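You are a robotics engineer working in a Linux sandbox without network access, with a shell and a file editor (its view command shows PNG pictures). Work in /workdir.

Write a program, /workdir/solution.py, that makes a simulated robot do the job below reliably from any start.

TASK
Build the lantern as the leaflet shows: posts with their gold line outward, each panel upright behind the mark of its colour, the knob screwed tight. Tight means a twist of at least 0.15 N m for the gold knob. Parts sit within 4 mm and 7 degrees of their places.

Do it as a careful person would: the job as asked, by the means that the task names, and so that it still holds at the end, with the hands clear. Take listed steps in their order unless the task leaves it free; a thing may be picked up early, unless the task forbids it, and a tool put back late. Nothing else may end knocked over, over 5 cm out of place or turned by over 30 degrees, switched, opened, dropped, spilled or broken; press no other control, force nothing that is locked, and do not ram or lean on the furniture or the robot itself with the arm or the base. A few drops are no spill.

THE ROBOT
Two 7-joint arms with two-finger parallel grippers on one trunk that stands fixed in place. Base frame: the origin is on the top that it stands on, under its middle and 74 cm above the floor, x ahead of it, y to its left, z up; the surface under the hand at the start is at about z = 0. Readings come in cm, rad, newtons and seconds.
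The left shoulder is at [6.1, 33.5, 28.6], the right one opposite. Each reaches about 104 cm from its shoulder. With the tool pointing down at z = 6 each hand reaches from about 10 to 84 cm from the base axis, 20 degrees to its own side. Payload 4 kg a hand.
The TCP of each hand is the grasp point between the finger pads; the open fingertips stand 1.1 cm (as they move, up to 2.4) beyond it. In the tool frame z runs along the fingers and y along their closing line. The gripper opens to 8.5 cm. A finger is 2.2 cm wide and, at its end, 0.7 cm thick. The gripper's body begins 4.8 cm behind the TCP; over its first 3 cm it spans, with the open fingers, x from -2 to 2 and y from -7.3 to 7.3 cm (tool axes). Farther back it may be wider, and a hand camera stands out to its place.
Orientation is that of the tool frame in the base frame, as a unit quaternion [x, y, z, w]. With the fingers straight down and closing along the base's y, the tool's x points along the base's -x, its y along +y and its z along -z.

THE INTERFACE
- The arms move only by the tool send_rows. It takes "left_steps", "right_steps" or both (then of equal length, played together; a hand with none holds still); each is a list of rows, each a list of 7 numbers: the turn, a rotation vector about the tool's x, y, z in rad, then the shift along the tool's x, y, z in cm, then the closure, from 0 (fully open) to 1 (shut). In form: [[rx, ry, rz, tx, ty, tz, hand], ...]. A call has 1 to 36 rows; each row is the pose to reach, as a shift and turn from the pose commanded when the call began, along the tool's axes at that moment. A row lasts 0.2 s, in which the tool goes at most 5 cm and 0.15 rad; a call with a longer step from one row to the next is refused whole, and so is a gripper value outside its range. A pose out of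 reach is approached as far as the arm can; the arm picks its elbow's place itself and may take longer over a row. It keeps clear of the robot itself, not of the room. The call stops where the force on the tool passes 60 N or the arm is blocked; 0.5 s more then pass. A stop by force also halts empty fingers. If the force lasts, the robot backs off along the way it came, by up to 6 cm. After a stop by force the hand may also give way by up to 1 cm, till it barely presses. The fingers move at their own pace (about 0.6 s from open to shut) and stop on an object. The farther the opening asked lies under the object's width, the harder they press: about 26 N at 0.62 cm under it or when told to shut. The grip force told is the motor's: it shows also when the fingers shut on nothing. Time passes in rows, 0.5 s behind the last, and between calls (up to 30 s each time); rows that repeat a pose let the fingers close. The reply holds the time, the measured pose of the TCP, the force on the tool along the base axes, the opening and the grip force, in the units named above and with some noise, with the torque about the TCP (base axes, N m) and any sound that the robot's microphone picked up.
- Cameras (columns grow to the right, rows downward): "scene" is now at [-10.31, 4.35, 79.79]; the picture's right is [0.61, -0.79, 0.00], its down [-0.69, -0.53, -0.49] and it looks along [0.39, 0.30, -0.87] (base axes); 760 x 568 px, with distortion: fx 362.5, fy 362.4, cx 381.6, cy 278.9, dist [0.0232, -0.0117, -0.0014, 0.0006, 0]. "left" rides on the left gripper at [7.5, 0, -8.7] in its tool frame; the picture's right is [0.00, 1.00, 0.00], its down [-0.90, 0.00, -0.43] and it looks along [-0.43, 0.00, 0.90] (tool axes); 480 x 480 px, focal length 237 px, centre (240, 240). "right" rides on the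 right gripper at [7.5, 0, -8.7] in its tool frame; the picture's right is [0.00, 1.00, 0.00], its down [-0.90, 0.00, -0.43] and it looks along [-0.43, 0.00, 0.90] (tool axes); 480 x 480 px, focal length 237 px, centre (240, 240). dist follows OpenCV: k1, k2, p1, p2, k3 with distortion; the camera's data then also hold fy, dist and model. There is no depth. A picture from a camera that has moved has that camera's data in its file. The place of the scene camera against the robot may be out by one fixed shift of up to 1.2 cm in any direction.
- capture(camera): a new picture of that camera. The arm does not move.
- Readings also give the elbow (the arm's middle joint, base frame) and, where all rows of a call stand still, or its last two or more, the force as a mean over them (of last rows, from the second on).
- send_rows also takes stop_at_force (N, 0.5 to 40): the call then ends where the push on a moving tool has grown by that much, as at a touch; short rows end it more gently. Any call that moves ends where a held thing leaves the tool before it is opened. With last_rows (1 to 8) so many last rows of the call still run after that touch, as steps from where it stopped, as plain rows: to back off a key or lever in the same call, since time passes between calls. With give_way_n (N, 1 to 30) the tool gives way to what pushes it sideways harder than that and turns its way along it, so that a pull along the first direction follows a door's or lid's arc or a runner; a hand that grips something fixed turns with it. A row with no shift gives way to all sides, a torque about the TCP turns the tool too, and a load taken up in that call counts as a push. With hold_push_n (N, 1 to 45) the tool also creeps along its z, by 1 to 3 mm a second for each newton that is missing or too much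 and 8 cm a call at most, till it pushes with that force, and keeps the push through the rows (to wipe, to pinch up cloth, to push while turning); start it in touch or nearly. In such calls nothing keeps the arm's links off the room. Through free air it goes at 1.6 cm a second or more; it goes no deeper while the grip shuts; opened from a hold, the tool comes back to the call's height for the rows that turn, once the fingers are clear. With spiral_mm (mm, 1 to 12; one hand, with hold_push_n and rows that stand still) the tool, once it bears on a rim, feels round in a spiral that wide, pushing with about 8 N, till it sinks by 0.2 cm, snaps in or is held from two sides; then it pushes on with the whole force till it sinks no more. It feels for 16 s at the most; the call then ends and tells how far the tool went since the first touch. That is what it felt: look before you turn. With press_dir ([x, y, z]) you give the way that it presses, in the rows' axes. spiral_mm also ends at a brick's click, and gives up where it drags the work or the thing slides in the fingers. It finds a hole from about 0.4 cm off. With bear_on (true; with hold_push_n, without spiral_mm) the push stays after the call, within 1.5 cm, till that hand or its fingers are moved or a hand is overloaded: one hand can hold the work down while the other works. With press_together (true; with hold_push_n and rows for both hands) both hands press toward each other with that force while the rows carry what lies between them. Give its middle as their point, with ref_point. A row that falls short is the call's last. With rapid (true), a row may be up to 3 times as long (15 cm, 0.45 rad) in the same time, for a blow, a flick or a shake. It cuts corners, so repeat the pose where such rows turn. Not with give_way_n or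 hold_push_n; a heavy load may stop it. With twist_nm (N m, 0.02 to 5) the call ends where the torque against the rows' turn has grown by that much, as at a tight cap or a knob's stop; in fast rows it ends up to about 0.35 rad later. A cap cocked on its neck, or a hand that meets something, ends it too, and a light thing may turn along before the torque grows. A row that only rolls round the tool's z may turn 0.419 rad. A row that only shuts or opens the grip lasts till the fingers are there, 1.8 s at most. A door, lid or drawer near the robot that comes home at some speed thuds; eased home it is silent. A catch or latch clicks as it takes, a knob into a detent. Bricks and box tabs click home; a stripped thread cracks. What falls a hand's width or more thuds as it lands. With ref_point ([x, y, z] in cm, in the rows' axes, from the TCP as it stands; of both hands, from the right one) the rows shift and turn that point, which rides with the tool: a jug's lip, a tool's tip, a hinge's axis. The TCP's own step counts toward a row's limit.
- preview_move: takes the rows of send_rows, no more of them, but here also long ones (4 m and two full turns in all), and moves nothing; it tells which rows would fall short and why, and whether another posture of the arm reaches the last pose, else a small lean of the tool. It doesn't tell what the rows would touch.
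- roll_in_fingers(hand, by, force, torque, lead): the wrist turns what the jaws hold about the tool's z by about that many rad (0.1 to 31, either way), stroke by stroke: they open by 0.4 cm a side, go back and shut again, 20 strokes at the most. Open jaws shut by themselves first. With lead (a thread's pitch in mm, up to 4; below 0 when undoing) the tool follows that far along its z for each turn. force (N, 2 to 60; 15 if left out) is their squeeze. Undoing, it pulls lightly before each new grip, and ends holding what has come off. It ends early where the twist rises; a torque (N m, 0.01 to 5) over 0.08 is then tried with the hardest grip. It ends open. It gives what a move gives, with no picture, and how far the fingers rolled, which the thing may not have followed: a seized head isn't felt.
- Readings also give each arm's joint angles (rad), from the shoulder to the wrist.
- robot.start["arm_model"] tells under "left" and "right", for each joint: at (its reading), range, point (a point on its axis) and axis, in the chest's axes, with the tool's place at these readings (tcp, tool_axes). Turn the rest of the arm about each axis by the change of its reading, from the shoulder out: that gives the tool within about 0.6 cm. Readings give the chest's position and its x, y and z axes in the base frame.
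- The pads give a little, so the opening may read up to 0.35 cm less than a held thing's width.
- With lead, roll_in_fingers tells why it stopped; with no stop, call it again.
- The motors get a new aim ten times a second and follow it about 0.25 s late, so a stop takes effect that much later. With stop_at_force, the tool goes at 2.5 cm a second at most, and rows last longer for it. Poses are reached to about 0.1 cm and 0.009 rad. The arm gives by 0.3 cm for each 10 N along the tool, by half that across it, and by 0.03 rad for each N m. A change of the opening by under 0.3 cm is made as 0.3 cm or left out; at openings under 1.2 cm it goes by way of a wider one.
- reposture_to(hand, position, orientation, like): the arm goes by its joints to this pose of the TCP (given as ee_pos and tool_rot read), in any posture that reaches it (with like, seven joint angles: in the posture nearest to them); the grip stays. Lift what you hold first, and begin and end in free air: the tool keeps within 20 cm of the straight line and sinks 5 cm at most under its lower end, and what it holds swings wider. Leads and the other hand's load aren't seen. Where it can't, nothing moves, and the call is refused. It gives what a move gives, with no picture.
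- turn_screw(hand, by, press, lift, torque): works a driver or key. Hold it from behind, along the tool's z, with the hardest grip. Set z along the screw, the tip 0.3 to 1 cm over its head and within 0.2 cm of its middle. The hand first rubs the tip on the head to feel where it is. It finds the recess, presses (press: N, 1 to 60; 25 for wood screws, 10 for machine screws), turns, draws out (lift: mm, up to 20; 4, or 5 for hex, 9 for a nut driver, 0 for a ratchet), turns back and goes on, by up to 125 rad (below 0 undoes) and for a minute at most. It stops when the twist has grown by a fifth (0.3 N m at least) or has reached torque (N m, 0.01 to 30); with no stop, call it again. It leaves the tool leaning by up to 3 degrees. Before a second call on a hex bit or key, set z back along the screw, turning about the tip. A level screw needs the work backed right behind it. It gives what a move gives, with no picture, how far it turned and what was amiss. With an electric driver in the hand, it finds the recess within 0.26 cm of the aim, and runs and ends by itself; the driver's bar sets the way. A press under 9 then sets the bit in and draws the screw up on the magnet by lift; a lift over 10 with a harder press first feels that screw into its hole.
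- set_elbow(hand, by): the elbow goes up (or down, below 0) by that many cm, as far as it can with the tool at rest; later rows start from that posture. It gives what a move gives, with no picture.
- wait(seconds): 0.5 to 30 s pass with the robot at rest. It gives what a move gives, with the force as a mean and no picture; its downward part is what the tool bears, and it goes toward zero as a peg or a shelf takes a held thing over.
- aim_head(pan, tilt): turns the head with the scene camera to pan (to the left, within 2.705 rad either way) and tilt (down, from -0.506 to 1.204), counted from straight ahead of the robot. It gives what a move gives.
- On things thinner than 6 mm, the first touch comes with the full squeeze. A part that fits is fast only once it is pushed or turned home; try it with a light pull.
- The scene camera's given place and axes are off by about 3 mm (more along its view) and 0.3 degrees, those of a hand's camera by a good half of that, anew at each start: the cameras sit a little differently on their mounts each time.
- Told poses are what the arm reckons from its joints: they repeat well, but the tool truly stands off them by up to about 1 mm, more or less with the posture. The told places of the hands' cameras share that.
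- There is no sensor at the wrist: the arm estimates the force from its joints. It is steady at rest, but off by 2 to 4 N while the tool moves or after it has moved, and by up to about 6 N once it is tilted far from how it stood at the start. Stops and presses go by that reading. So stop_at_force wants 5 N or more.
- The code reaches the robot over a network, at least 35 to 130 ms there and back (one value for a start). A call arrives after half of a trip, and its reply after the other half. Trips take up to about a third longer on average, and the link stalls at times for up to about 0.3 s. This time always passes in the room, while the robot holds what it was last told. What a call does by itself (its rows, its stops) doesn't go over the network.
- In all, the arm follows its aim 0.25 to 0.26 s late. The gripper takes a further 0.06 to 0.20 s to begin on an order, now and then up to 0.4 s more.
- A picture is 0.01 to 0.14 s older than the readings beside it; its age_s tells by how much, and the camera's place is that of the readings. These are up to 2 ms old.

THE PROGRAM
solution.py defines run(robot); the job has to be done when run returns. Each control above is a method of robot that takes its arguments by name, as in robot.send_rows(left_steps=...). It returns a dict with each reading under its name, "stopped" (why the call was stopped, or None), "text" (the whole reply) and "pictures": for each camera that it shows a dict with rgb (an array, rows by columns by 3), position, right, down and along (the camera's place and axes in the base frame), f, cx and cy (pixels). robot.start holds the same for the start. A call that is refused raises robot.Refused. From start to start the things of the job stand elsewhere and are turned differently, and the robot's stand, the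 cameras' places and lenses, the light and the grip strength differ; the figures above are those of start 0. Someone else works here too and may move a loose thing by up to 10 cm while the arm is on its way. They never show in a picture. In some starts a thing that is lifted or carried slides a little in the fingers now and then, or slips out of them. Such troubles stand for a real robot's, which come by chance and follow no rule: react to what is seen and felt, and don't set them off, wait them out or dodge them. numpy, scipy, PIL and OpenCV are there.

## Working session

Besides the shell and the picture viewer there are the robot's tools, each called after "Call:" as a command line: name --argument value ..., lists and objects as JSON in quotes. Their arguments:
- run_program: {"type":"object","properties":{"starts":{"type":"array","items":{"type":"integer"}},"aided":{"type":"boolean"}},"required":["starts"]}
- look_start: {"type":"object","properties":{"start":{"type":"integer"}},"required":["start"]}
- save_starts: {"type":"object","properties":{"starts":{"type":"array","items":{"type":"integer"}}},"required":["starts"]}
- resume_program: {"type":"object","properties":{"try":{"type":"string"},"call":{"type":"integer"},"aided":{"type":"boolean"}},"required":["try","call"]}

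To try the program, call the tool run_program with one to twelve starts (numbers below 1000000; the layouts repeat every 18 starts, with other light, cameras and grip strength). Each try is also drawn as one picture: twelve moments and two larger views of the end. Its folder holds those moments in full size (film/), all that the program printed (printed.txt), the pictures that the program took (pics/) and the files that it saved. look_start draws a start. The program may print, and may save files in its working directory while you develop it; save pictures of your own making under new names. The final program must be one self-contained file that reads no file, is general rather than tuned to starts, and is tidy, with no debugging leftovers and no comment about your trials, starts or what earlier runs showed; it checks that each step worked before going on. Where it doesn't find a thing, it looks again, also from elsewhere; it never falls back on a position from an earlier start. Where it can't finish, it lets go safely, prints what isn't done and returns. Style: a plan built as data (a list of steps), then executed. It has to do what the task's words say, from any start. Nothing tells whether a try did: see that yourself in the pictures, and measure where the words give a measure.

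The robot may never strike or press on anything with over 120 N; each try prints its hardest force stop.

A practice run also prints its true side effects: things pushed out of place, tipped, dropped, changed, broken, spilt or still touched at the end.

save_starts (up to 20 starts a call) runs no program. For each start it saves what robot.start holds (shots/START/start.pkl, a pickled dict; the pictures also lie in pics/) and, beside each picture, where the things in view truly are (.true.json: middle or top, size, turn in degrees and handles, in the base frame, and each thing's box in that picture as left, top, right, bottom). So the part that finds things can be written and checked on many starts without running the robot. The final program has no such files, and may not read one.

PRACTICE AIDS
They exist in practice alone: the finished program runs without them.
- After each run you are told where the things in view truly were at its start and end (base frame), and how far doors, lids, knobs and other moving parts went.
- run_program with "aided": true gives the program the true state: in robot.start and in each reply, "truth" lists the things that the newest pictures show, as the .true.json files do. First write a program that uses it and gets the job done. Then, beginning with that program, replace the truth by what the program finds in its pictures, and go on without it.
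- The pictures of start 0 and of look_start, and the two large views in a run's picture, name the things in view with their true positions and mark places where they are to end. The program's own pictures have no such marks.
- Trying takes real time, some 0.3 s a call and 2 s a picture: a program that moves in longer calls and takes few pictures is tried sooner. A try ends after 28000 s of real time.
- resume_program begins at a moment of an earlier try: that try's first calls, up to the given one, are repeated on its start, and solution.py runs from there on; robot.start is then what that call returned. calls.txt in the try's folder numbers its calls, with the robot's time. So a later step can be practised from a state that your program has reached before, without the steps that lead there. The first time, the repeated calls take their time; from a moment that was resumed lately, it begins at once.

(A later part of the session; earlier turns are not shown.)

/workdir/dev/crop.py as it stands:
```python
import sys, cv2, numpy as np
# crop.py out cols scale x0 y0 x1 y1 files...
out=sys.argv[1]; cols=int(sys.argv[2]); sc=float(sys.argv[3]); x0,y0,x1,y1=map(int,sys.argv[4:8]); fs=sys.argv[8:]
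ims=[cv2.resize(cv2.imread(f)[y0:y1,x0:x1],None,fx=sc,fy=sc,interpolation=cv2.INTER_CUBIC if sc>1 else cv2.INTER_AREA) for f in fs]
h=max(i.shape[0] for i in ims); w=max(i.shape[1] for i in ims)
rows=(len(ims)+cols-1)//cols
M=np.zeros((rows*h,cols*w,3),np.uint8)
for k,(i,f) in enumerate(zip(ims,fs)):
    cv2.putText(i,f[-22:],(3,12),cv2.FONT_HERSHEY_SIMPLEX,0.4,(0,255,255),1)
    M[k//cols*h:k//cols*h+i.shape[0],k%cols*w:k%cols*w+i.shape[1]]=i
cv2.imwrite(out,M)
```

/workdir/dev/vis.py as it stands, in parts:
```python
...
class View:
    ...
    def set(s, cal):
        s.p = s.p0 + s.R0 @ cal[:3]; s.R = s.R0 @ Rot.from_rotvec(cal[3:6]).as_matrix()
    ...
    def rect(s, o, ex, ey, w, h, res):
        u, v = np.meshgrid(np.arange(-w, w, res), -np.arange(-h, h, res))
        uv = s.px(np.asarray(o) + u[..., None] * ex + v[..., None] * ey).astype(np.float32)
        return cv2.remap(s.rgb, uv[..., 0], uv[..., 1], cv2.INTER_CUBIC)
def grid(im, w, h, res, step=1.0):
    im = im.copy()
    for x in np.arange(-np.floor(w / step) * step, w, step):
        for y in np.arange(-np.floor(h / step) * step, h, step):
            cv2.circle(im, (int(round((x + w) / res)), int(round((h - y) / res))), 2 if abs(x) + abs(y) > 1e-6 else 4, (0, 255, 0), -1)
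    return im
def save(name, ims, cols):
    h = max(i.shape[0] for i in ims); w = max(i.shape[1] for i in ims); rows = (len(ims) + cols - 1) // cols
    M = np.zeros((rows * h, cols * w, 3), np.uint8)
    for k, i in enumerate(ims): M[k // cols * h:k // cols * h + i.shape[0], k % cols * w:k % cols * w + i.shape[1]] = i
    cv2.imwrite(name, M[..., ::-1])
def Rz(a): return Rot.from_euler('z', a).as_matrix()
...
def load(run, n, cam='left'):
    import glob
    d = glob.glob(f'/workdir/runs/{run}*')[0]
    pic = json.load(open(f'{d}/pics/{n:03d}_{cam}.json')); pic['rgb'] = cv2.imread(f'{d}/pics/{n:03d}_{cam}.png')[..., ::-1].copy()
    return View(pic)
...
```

View /workdir/dev/a.png

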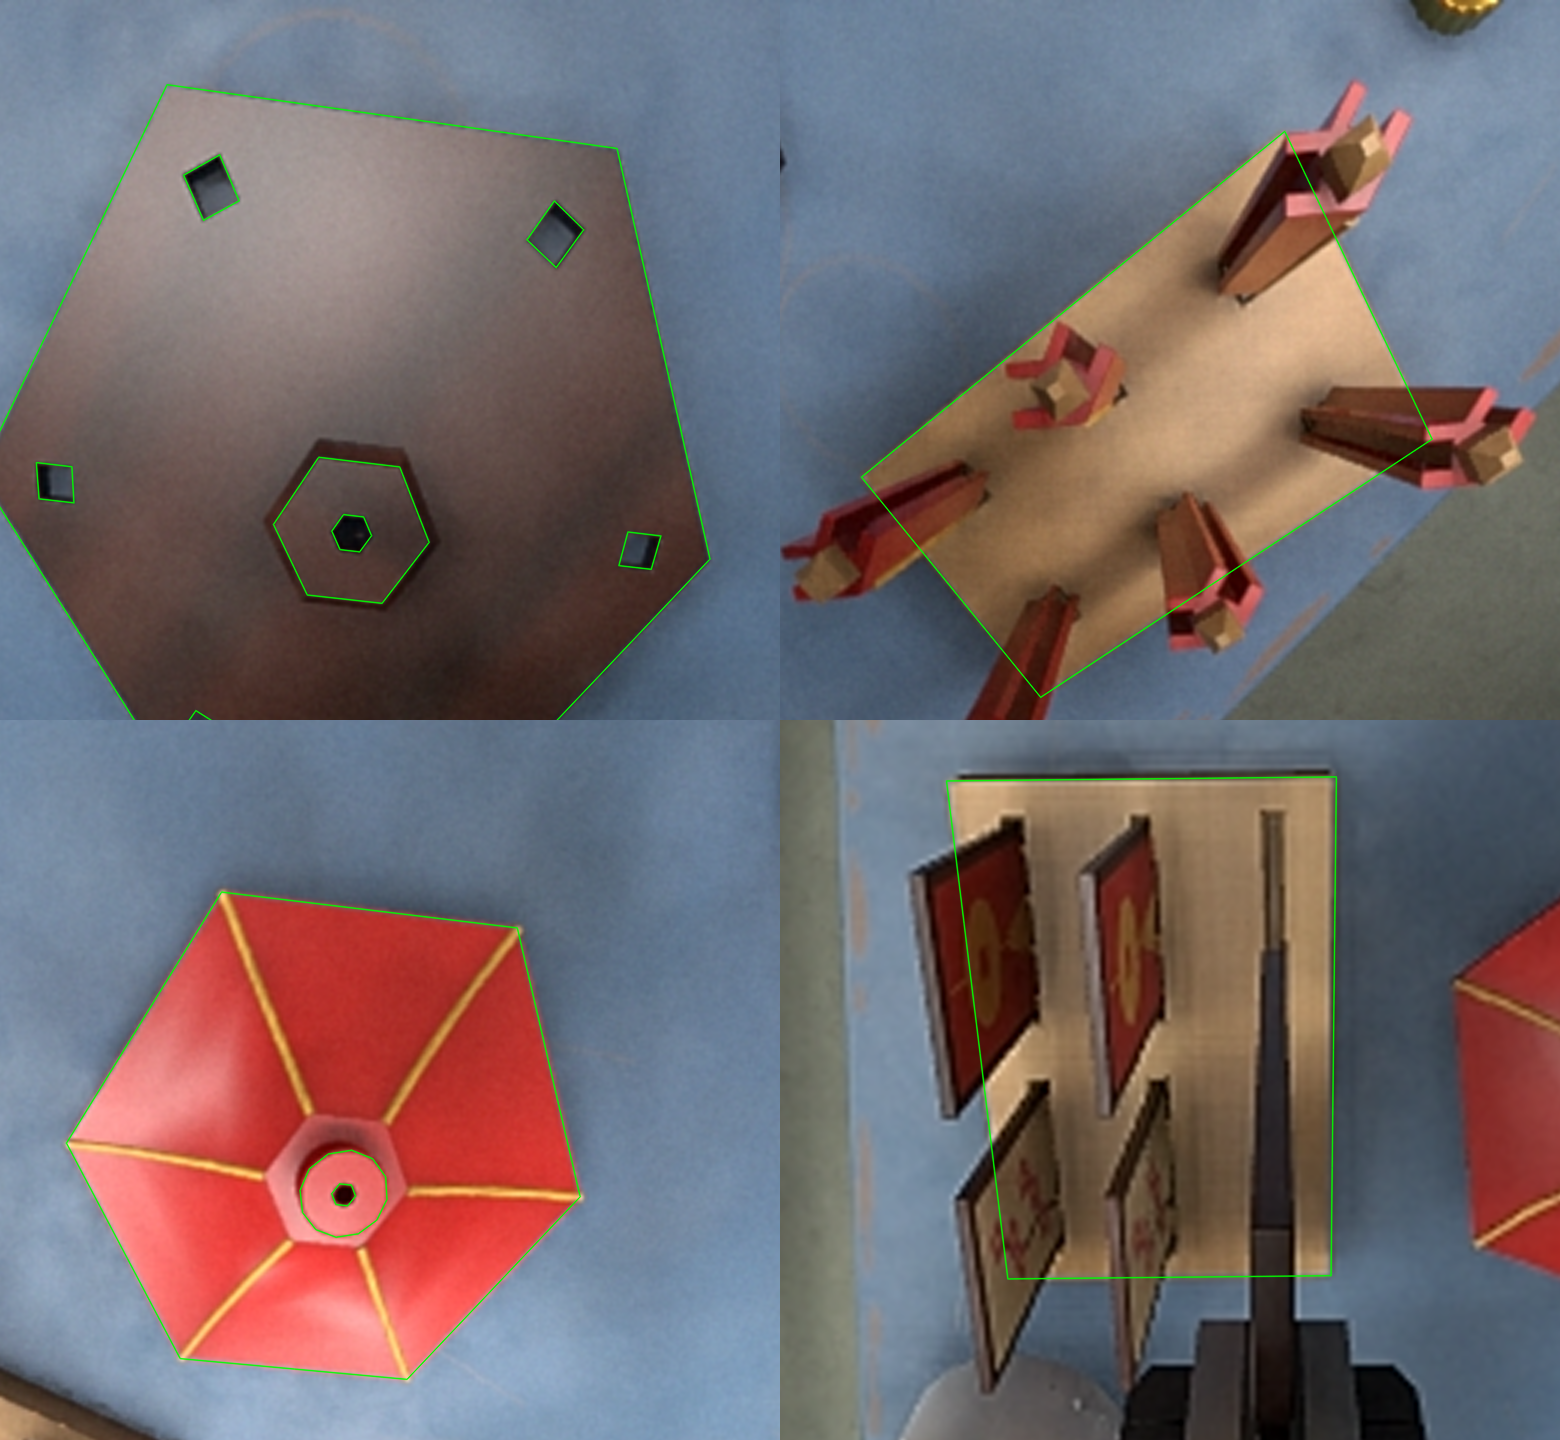

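```bash
cd /workdir/dev; cat > t4.py <<'E'
from vis import *
cal=pickle.load(open('cal0.pkl','rb')); cal12=pickle.load(open('cal12.pkl','rb'))
Zv=np.array([0,0,1.])
def side(v,c,w,h,zc):
    d=np.array([c[0],c[1],0])-v.p; d[2]=0; d/=np.linalg.norm(d)
    return grid(v.rect([c[0],c[1],zc],np.cross(d,Zv),Zv,w,h,0.0125),w,h,0.0125,0.5)
ims=[]
v=load('004',30); v.set(cal); ims.append(side(v,(7.3,44.2),2.5,3,2.5))
v=load('006',26,'right'); ims.append(side(v,(41.4,62.0),2.5,3,2.5))
v=load('006',47); v.set(cal12); R=Rz(np.radians(-138)); ims.append(grid(v.rect([33.7,55.1,1.35],R[:,0],R[:,1],2.5,3,0.0125),2.5,3,0.0125,0.5))
v=load('004',36); v.set(cal); ims.append(grid(v.rect([7.3,44.2,4.8],np.eye(3)[0],np.eye(3)[1],2.5,3,0.0125),2.5,3,0.0125,0.5))
v=load('006',53,'right'); ims.append(side(v,(48.2,48.4),2.5,3,18.5))
v=load('006',26,'right'); ims.append(side(v,(43,33),2.5,3,23.5))
v=load('006',29,'right'); ims.append(side(v,(43,33),2.5,3,23.5))
v=load('004',7); v.set(cal); ims.append(side(v,(24.72,40.32),2.5,3,18.5))
save('a.png',ims,4)
sh=pickle.load(open('../runs/004_start0/shots.pkl','rb'))
seen={}
for s in sh:
    for t in s['truth']: seen[t['name']]=t
for t in seen.values(): print({k:v for k,v in t.items() if k!='box'})
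E
python3 t4.py
```

```text
{'name': 'lantern foot', 'centre': [24.7, 40.3, 9.9], 'size': [18.4, 15.9, 19.7], 'yaw': 29.0, 'tilt': 0, 'foot_top_z': [0.0, 19.7]}
{'name': 'lantern lamp', 'centre': [7.3, 44.2, 2.4], 'size': [4.0, 3.8, 4.8], 'yaw': -159.0, 'tilt': 0, 'foot_top_z': [0.0, 4.8]}
{'name': 'lantern post', 'centre': [4.9, 59.5, 7.6], 'size': [1.6, 2.2, 13.6], 'yaw': 165.0, 'tilt': 0, 'foot_top_z': [0.9, 14.4]}
{'name': 'red lantern panel', 'centre': [10.7, 20.6, 6.0], 'size': [6.2, 0.4, 10.8], 'yaw': -82.0, 'tilt': 2, 'foot_top_z': [0.6, 11.4]}
{'name': 'cream lantern panel', 'centre': [11.9, 12.2, 6.0], 'size': [6.2, 0.4, 10.8], 'yaw': -82.0, 'tilt': 2, 'foot_top_z': [0.6, 11.4]}
{'name': 'lantern crown', 'centre': [25.6, 69.9, 1.4], 'size': [18.0, 15.7, 2.8], 'yaw': 143.0, 'tilt': 0, 'foot_top_z': [0.0, 2.8]}
{'name': 'lantern roof', 'centre': [28.6, 12.2, 2.3], 'size': [20.0, 17.3, 4.6], 'yaw': 1.0, 'tilt': 0, 'foot_top_z': [0.0, 4.6]}
```

View /workdir/dev/a.png

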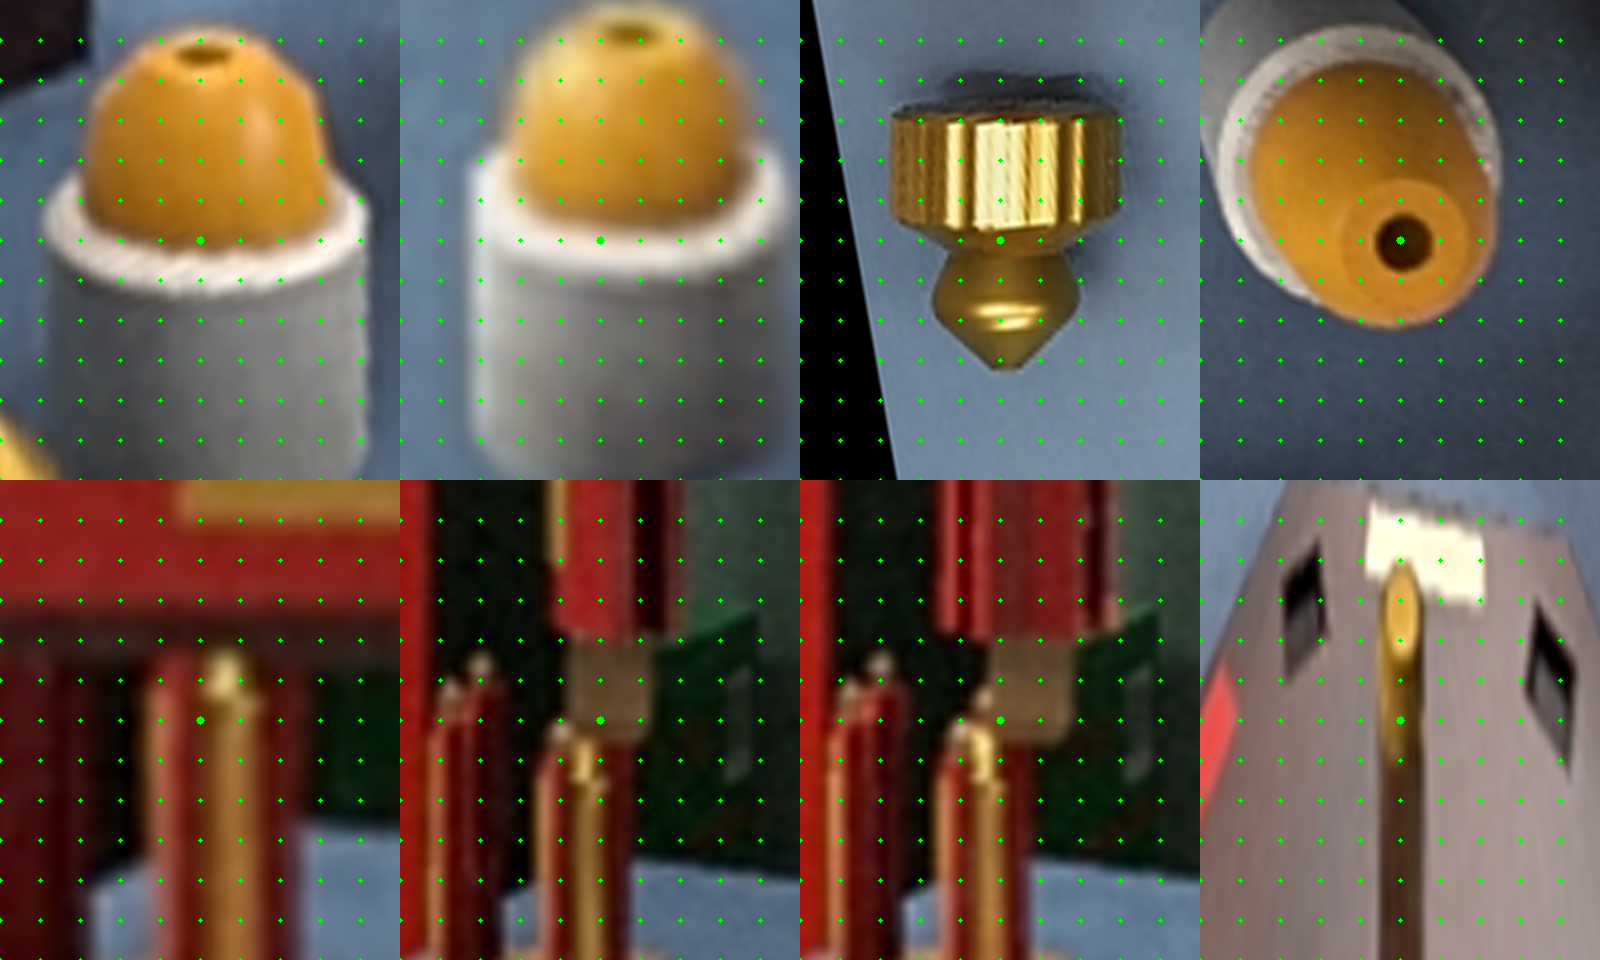

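Call:
save_starts --starts '[18,19,20,21,22,24,26,27,28,29,30,33,36,37,38,39,40,42,44,45]'

```text
shots/18: start.pkl, pics/000_scene.true.json, pics/000_right.true.json, pics/000_left.true.json
shots/19: start.pkl, pics/000_scene.true.json, pics/000_right.true.json, pics/000_left.true.json
shots/20: start.pkl, pics/000_scene.true.json, pics/000_right.true.json, pics/000_left.true.json
shots/21: start.pkl, pics/000_scene.true.json, pics/000_right.true.json, pics/000_left.true.json
shots/22: start.pkl, pics/000_scene.true.json, pics/000_right.true.json, pics/000_left.true.json
shots/24: start.pkl, pics/000_scene.true.json, pics/000_right.true.json, pics/000_left.true.json
shots/26: start.pkl, pics/000_scene.true.json, pics/000_right.true.json, pics/000_left.true.json
shots/27: start.pkl, pics/000_scene.true.json, pics/000_right.true.json, pics/000_left.true.json
shots/28: start.pkl, pics/000_scene.true.json, pics/000_right.true.json, pics/000_left.true.json
shots/29: start.pkl, pics/000_scene.true.json, pics/000_right.true.json, pics/000_left.true.json
shots/30: start.pkl, pics/000_scene.true.json, pics/000_right.true.json, pics/000_left.true.json
shots/33: start.pkl, pics/000_scene.true.json, pics/000_right.true.json, pics/000_left.true.json
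shots/36: start.pkl, pics/000_scene.true.json, pics/000_right.true.json, pics/000_left.true.json
shots/37: start.pkl, pics/000_scene.true.json, pics/000_right.true.json, pics/000_left.true.json
shots/38: start.pkl, pics/000_scene.true.json, pics/000_right.true.json, pics/000_left.true.json
shots/39: start.pkl, pics/000_scene.true.json, pics/000_right.true.json, pics/000_left.true.json
shots/40: start.pkl, pics/000_scene.true.json, pics/000_right.true.json, pics/000_left.true.json
shots/42: start.pkl, pics/000_scene.true.json, pics/000_right.true.json, pics/000_left.true.json
shots/44: start.pkl, pics/000_scene.true.json, pics/000_right.true.json, pics/000_left.true.json
shots/45: start.pkl, pics/000_scene.true.json, pics/000_right.true.json, pics/000_left.true.json
```

```bash
cd /workdir/dev; cat > t5.py <<'E'
import numpy as np, cv2, glob, pickle
rows=[]
for s in sorted(int(p.split('/')[-1]) for p in glob.glob('../shots/*')):
    d=pickle.load(open(f'../shots/{s}/start.pkl','rb')); out=[]
    for c in ('left','right'):
        im=cv2.GaussianBlur(d['pictures'][c]['rgb'].astype(np.float32),(0,0),1)[:275]+3
        br=np.log(im[...,2]/im[...,0]); m=br>0.2
        if m.mean()<0.03: out.append('none'); continue
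        t=np.median(im[m],0); l=np.log(im[m]/im[m][:,1:2])
        raw=d['pictures'][c]['rgb'][:275].astype(np.float32); noise=np.median(abs(raw-cv2.GaussianBlur(raw,(0,0),1.5))[m])
        out.append(f'{t.round()} rg {np.median(l[:,0]):.2f} bg {np.median(l[:,2]):.2f} br5 {np.percentile(br[m],5):.2f} n {noise:.1f}')
    print(s,*out,sep=' | ')
E
python3 t5.py | cut -c1-140; cd ..; python3 dev/crop.py dev/a.png 6 0.66 0 0 480 300 shots/{1,2,3,4,6,8,9,10,11,12,15,18,19,20,21,22,24,26,27,28,29,30,33,36,37,38,39,40,42,44}/pics/000_left.png
```

```text
0 | [104. 124. 148.] rg -0.17 bg 0.17 br5 0.26 n 1.1 | [110. 140. 168.] rg -0.23 bg 0.18 br5 0.32 n 1.4
1 | [109. 134. 161.] rg -0.20 bg 0.18 br5 0.29 n 0.8 | [ 97. 125. 154.] rg -0.24 bg 0.21 br5 0.25 n 0.8
2 | [ 98. 123. 155.] rg -0.21 bg 0.22 br5 0.35 n 1.0 | [ 95. 119. 148.] rg -0.22 bg 0.21 br5 0.34 n 0.5
3 | [ 98. 118. 138.] rg -0.17 bg 0.15 br5 0.25 n 1.5 | [103. 132. 158.] rg -0.23 bg 0.18 br5 0.28 n 0.6
4 | [100. 124. 149.] rg -0.19 bg 0.18 br5 0.27 n 0.6 | [119. 146. 174.] rg -0.19 bg 0.17 br5 0.29 n 0.7
5 | [107. 131. 157.] rg -0.21 bg 0.18 br5 0.27 n 1.2 | [101. 126. 153.] rg -0.20 bg 0.19 br5 0.32 n 0.6
6 | [ 98. 121. 144.] rg -0.20 bg 0.16 br5 0.27 n 0.6 | [102. 130. 158.] rg -0.23 bg 0.19 br5 0.32 n 1.2
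7 | [113. 137. 164.] rg -0.21 bg 0.18 br5 0.26 n 1.5 | [119. 144. 165.] rg -0.18 bg 0.14 br5 0.25 n 0.9
8 | [101. 128. 158.] rg -0.23 bg 0.20 br5 0.31 n 0.8 | [100. 118. 141.] rg -0.16 bg 0.17 br5 0.26 n 1.1
9 | [ 93. 114. 137.] rg -0.20 bg 0.19 br5 0.30 n 0.8 | [ 86. 102. 121.] rg -0.17 bg 0.17 br5 0.28 n 0.5
10 | [ 87. 109. 130.] rg -0.22 bg 0.17 br5 0.31 n 1.5 | [ 89. 109. 132.] rg -0.19 bg 0.19 br5 0.32 n 0.7
11 | [ 98. 125. 151.] rg -0.22 bg 0.19 br5 0.30 n 0.6 | [103. 131. 158.] rg -0.23 bg 0.19 br5 0.33 n 0.6
12 | [102. 123. 145.] rg -0.18 bg 0.16 br5 0.26 n 0.9 | [101. 124. 147.] rg -0.20 bg 0.16 br5 0.29 n 1.5
13 | [102. 127. 163.] rg -0.22 bg 0.24 br5 0.30 n 1.0 | [ 99. 123. 151.] rg -0.21 bg 0.20 br5 0.34 n 0.8
14 | [ 89. 116. 143.] rg -0.25 bg 0.21 br5 0.29 n 1.0 | [115. 143. 174.] rg -0.21 bg 0.19 br5 0.32 n 0.5
15 | [ 97. 122. 152.] rg -0.23 bg 0.22 br5 0.36 n 0.9 | [103. 127. 152.] rg -0.20 bg 0.18 br5 0.33 n 0.8
16 | [ 97. 121. 146.] rg -0.22 bg 0.19 br5 0.29 n 1.7 | [114. 139. 165.] rg -0.20 bg 0.17 br5 0.29 n 0.7
17 | [ 98. 130. 161.] rg -0.29 bg 0.22 br5 0.31 n 1.9 | [ 98. 121. 148.] rg -0.21 bg 0.19 br5 0.31 n 0.6
18 | [ 85. 106. 128.] rg -0.21 bg 0.20 br5 0.30 n 0.6 | [ 98. 124. 154.] rg -0.22 bg 0.21 br5 0.36 n 0.7
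19 | [ 96. 115. 134.] rg -0.15 bg 0.15 br5 0.22 n 1.4 | [101. 120. 138.] rg -0.16 bg 0.14 br5 0.23 n 1.4
20 | [100. 125. 152.] rg -0.23 bg 0.19 br5 0.31 n 0.6 | [100. 126. 154.] rg -0.23 bg 0.19 br5 0.23 n 0.9
21 | [ 91. 110. 128.] rg -0.19 bg 0.15 br5 0.25 n 1.4 | [ 99. 125. 154.] rg -0.24 bg 0.20 br5 0.25 n 0.5
22 | [137. 174. 210.] rg -0.23 bg 0.19 br5 0.29 n 1.1 | [123. 149. 179.] rg -0.18 bg 0.17 br5 0.27 n 1.1
24 | [ 93. 114. 137.] rg -0.20 bg 0.18 br5 0.28 n 1.7 | [118. 145. 173.] rg -0.20 bg 0.17 br5 0.30 n 1.5
26 | [ 92. 120. 149.] rg -0.26 bg 0.22 br5 0.29 n 1.2 | [117. 149. 183.] rg -0.24 bg 0.20 br5 0.24 n 0.8
27 | [103. 126. 149.] rg -0.19 bg 0.17 br5 0.26 n 0.8 | [ 98. 121. 146.] rg -0.20 bg 0.18 br5 0.32 n 0.7
28 | [ 99. 122. 148.] rg -0.21 bg 0.19 br5 0.30 n 1.4 | [ 94. 118. 142.] rg -0.22 bg 0.18 br5 0.33 n 0.6
29 | [ 91. 112. 138.] rg -0.19 bg 0.20 br5 0.29 n 0.9 | [ 97. 124. 155.] rg -0.24 bg 0.21 br5 0.25 n 1.0
30 | [105. 128. 157.] rg -0.21 bg 0.20 br5 0.30 n 0.7 | [ 89. 113. 142.] rg -0.22 bg 0.22 br5 0.36 n 0.6
33 | [105. 130. 156.] rg -0.21 bg 0.18 br5 0.28 n 1.7 | [121. 140. 161.] rg -0.15 bg 0.15 br5 0.23 n 0.5
36 | [ 83.  98. 117.] rg -0.17 bg 0.17 br5 0.25 n 0.6 | [ 97. 124. 151.] rg -0.24 bg 0.19 br5 0.34 n 1.2
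37 | [121. 145. 170.] rg -0.17 bg 0.15 br5 0.26 n 1.2 | [114. 142. 167.] rg -0.20 bg 0.16 br5 0.29 n 0.6
38 | [ 96. 119. 141.] rg -0.19 bg 0.16 br5 0.26 n 0.9 | [ 96. 117. 142.] rg -0.20 bg 0.19 br5 0.32 n 1.0
39 | [ 94. 117. 144.] rg -0.21 bg 0.20 br5 0.31 n 1.3 | [111. 140. 172.] rg -0.23 bg 0.19 br5 0.22 n 0.8
40 | [101. 124. 143.] rg -0.18 bg 0.14 br5 0.23 n 1.0 | [115. 141. 168.] rg -0.19 bg 0.17 br5 0.30 n 0.8
42 | [ 92. 115. 140.] rg -0.21 bg 0.19 br5 0.30 n 1.0 | [ 95. 124. 153.] rg -0.26 bg 0.20 br5 0.27 n 0.6
44 | [ 98. 116. 136.] rg -0.16 bg 0.15 br5 0.23 n 1.6 | [127. 152. 179.] rg -0.17 bg 0.16 br5 0.26 n 0.8
45 | [ 97. 119. 142.] rg -0.21 bg 0.19 br5 0.29 n 0.6 | [104. 129. 155.] rg -0.20 bg 0.18 br5 0.31 n 1.3
```

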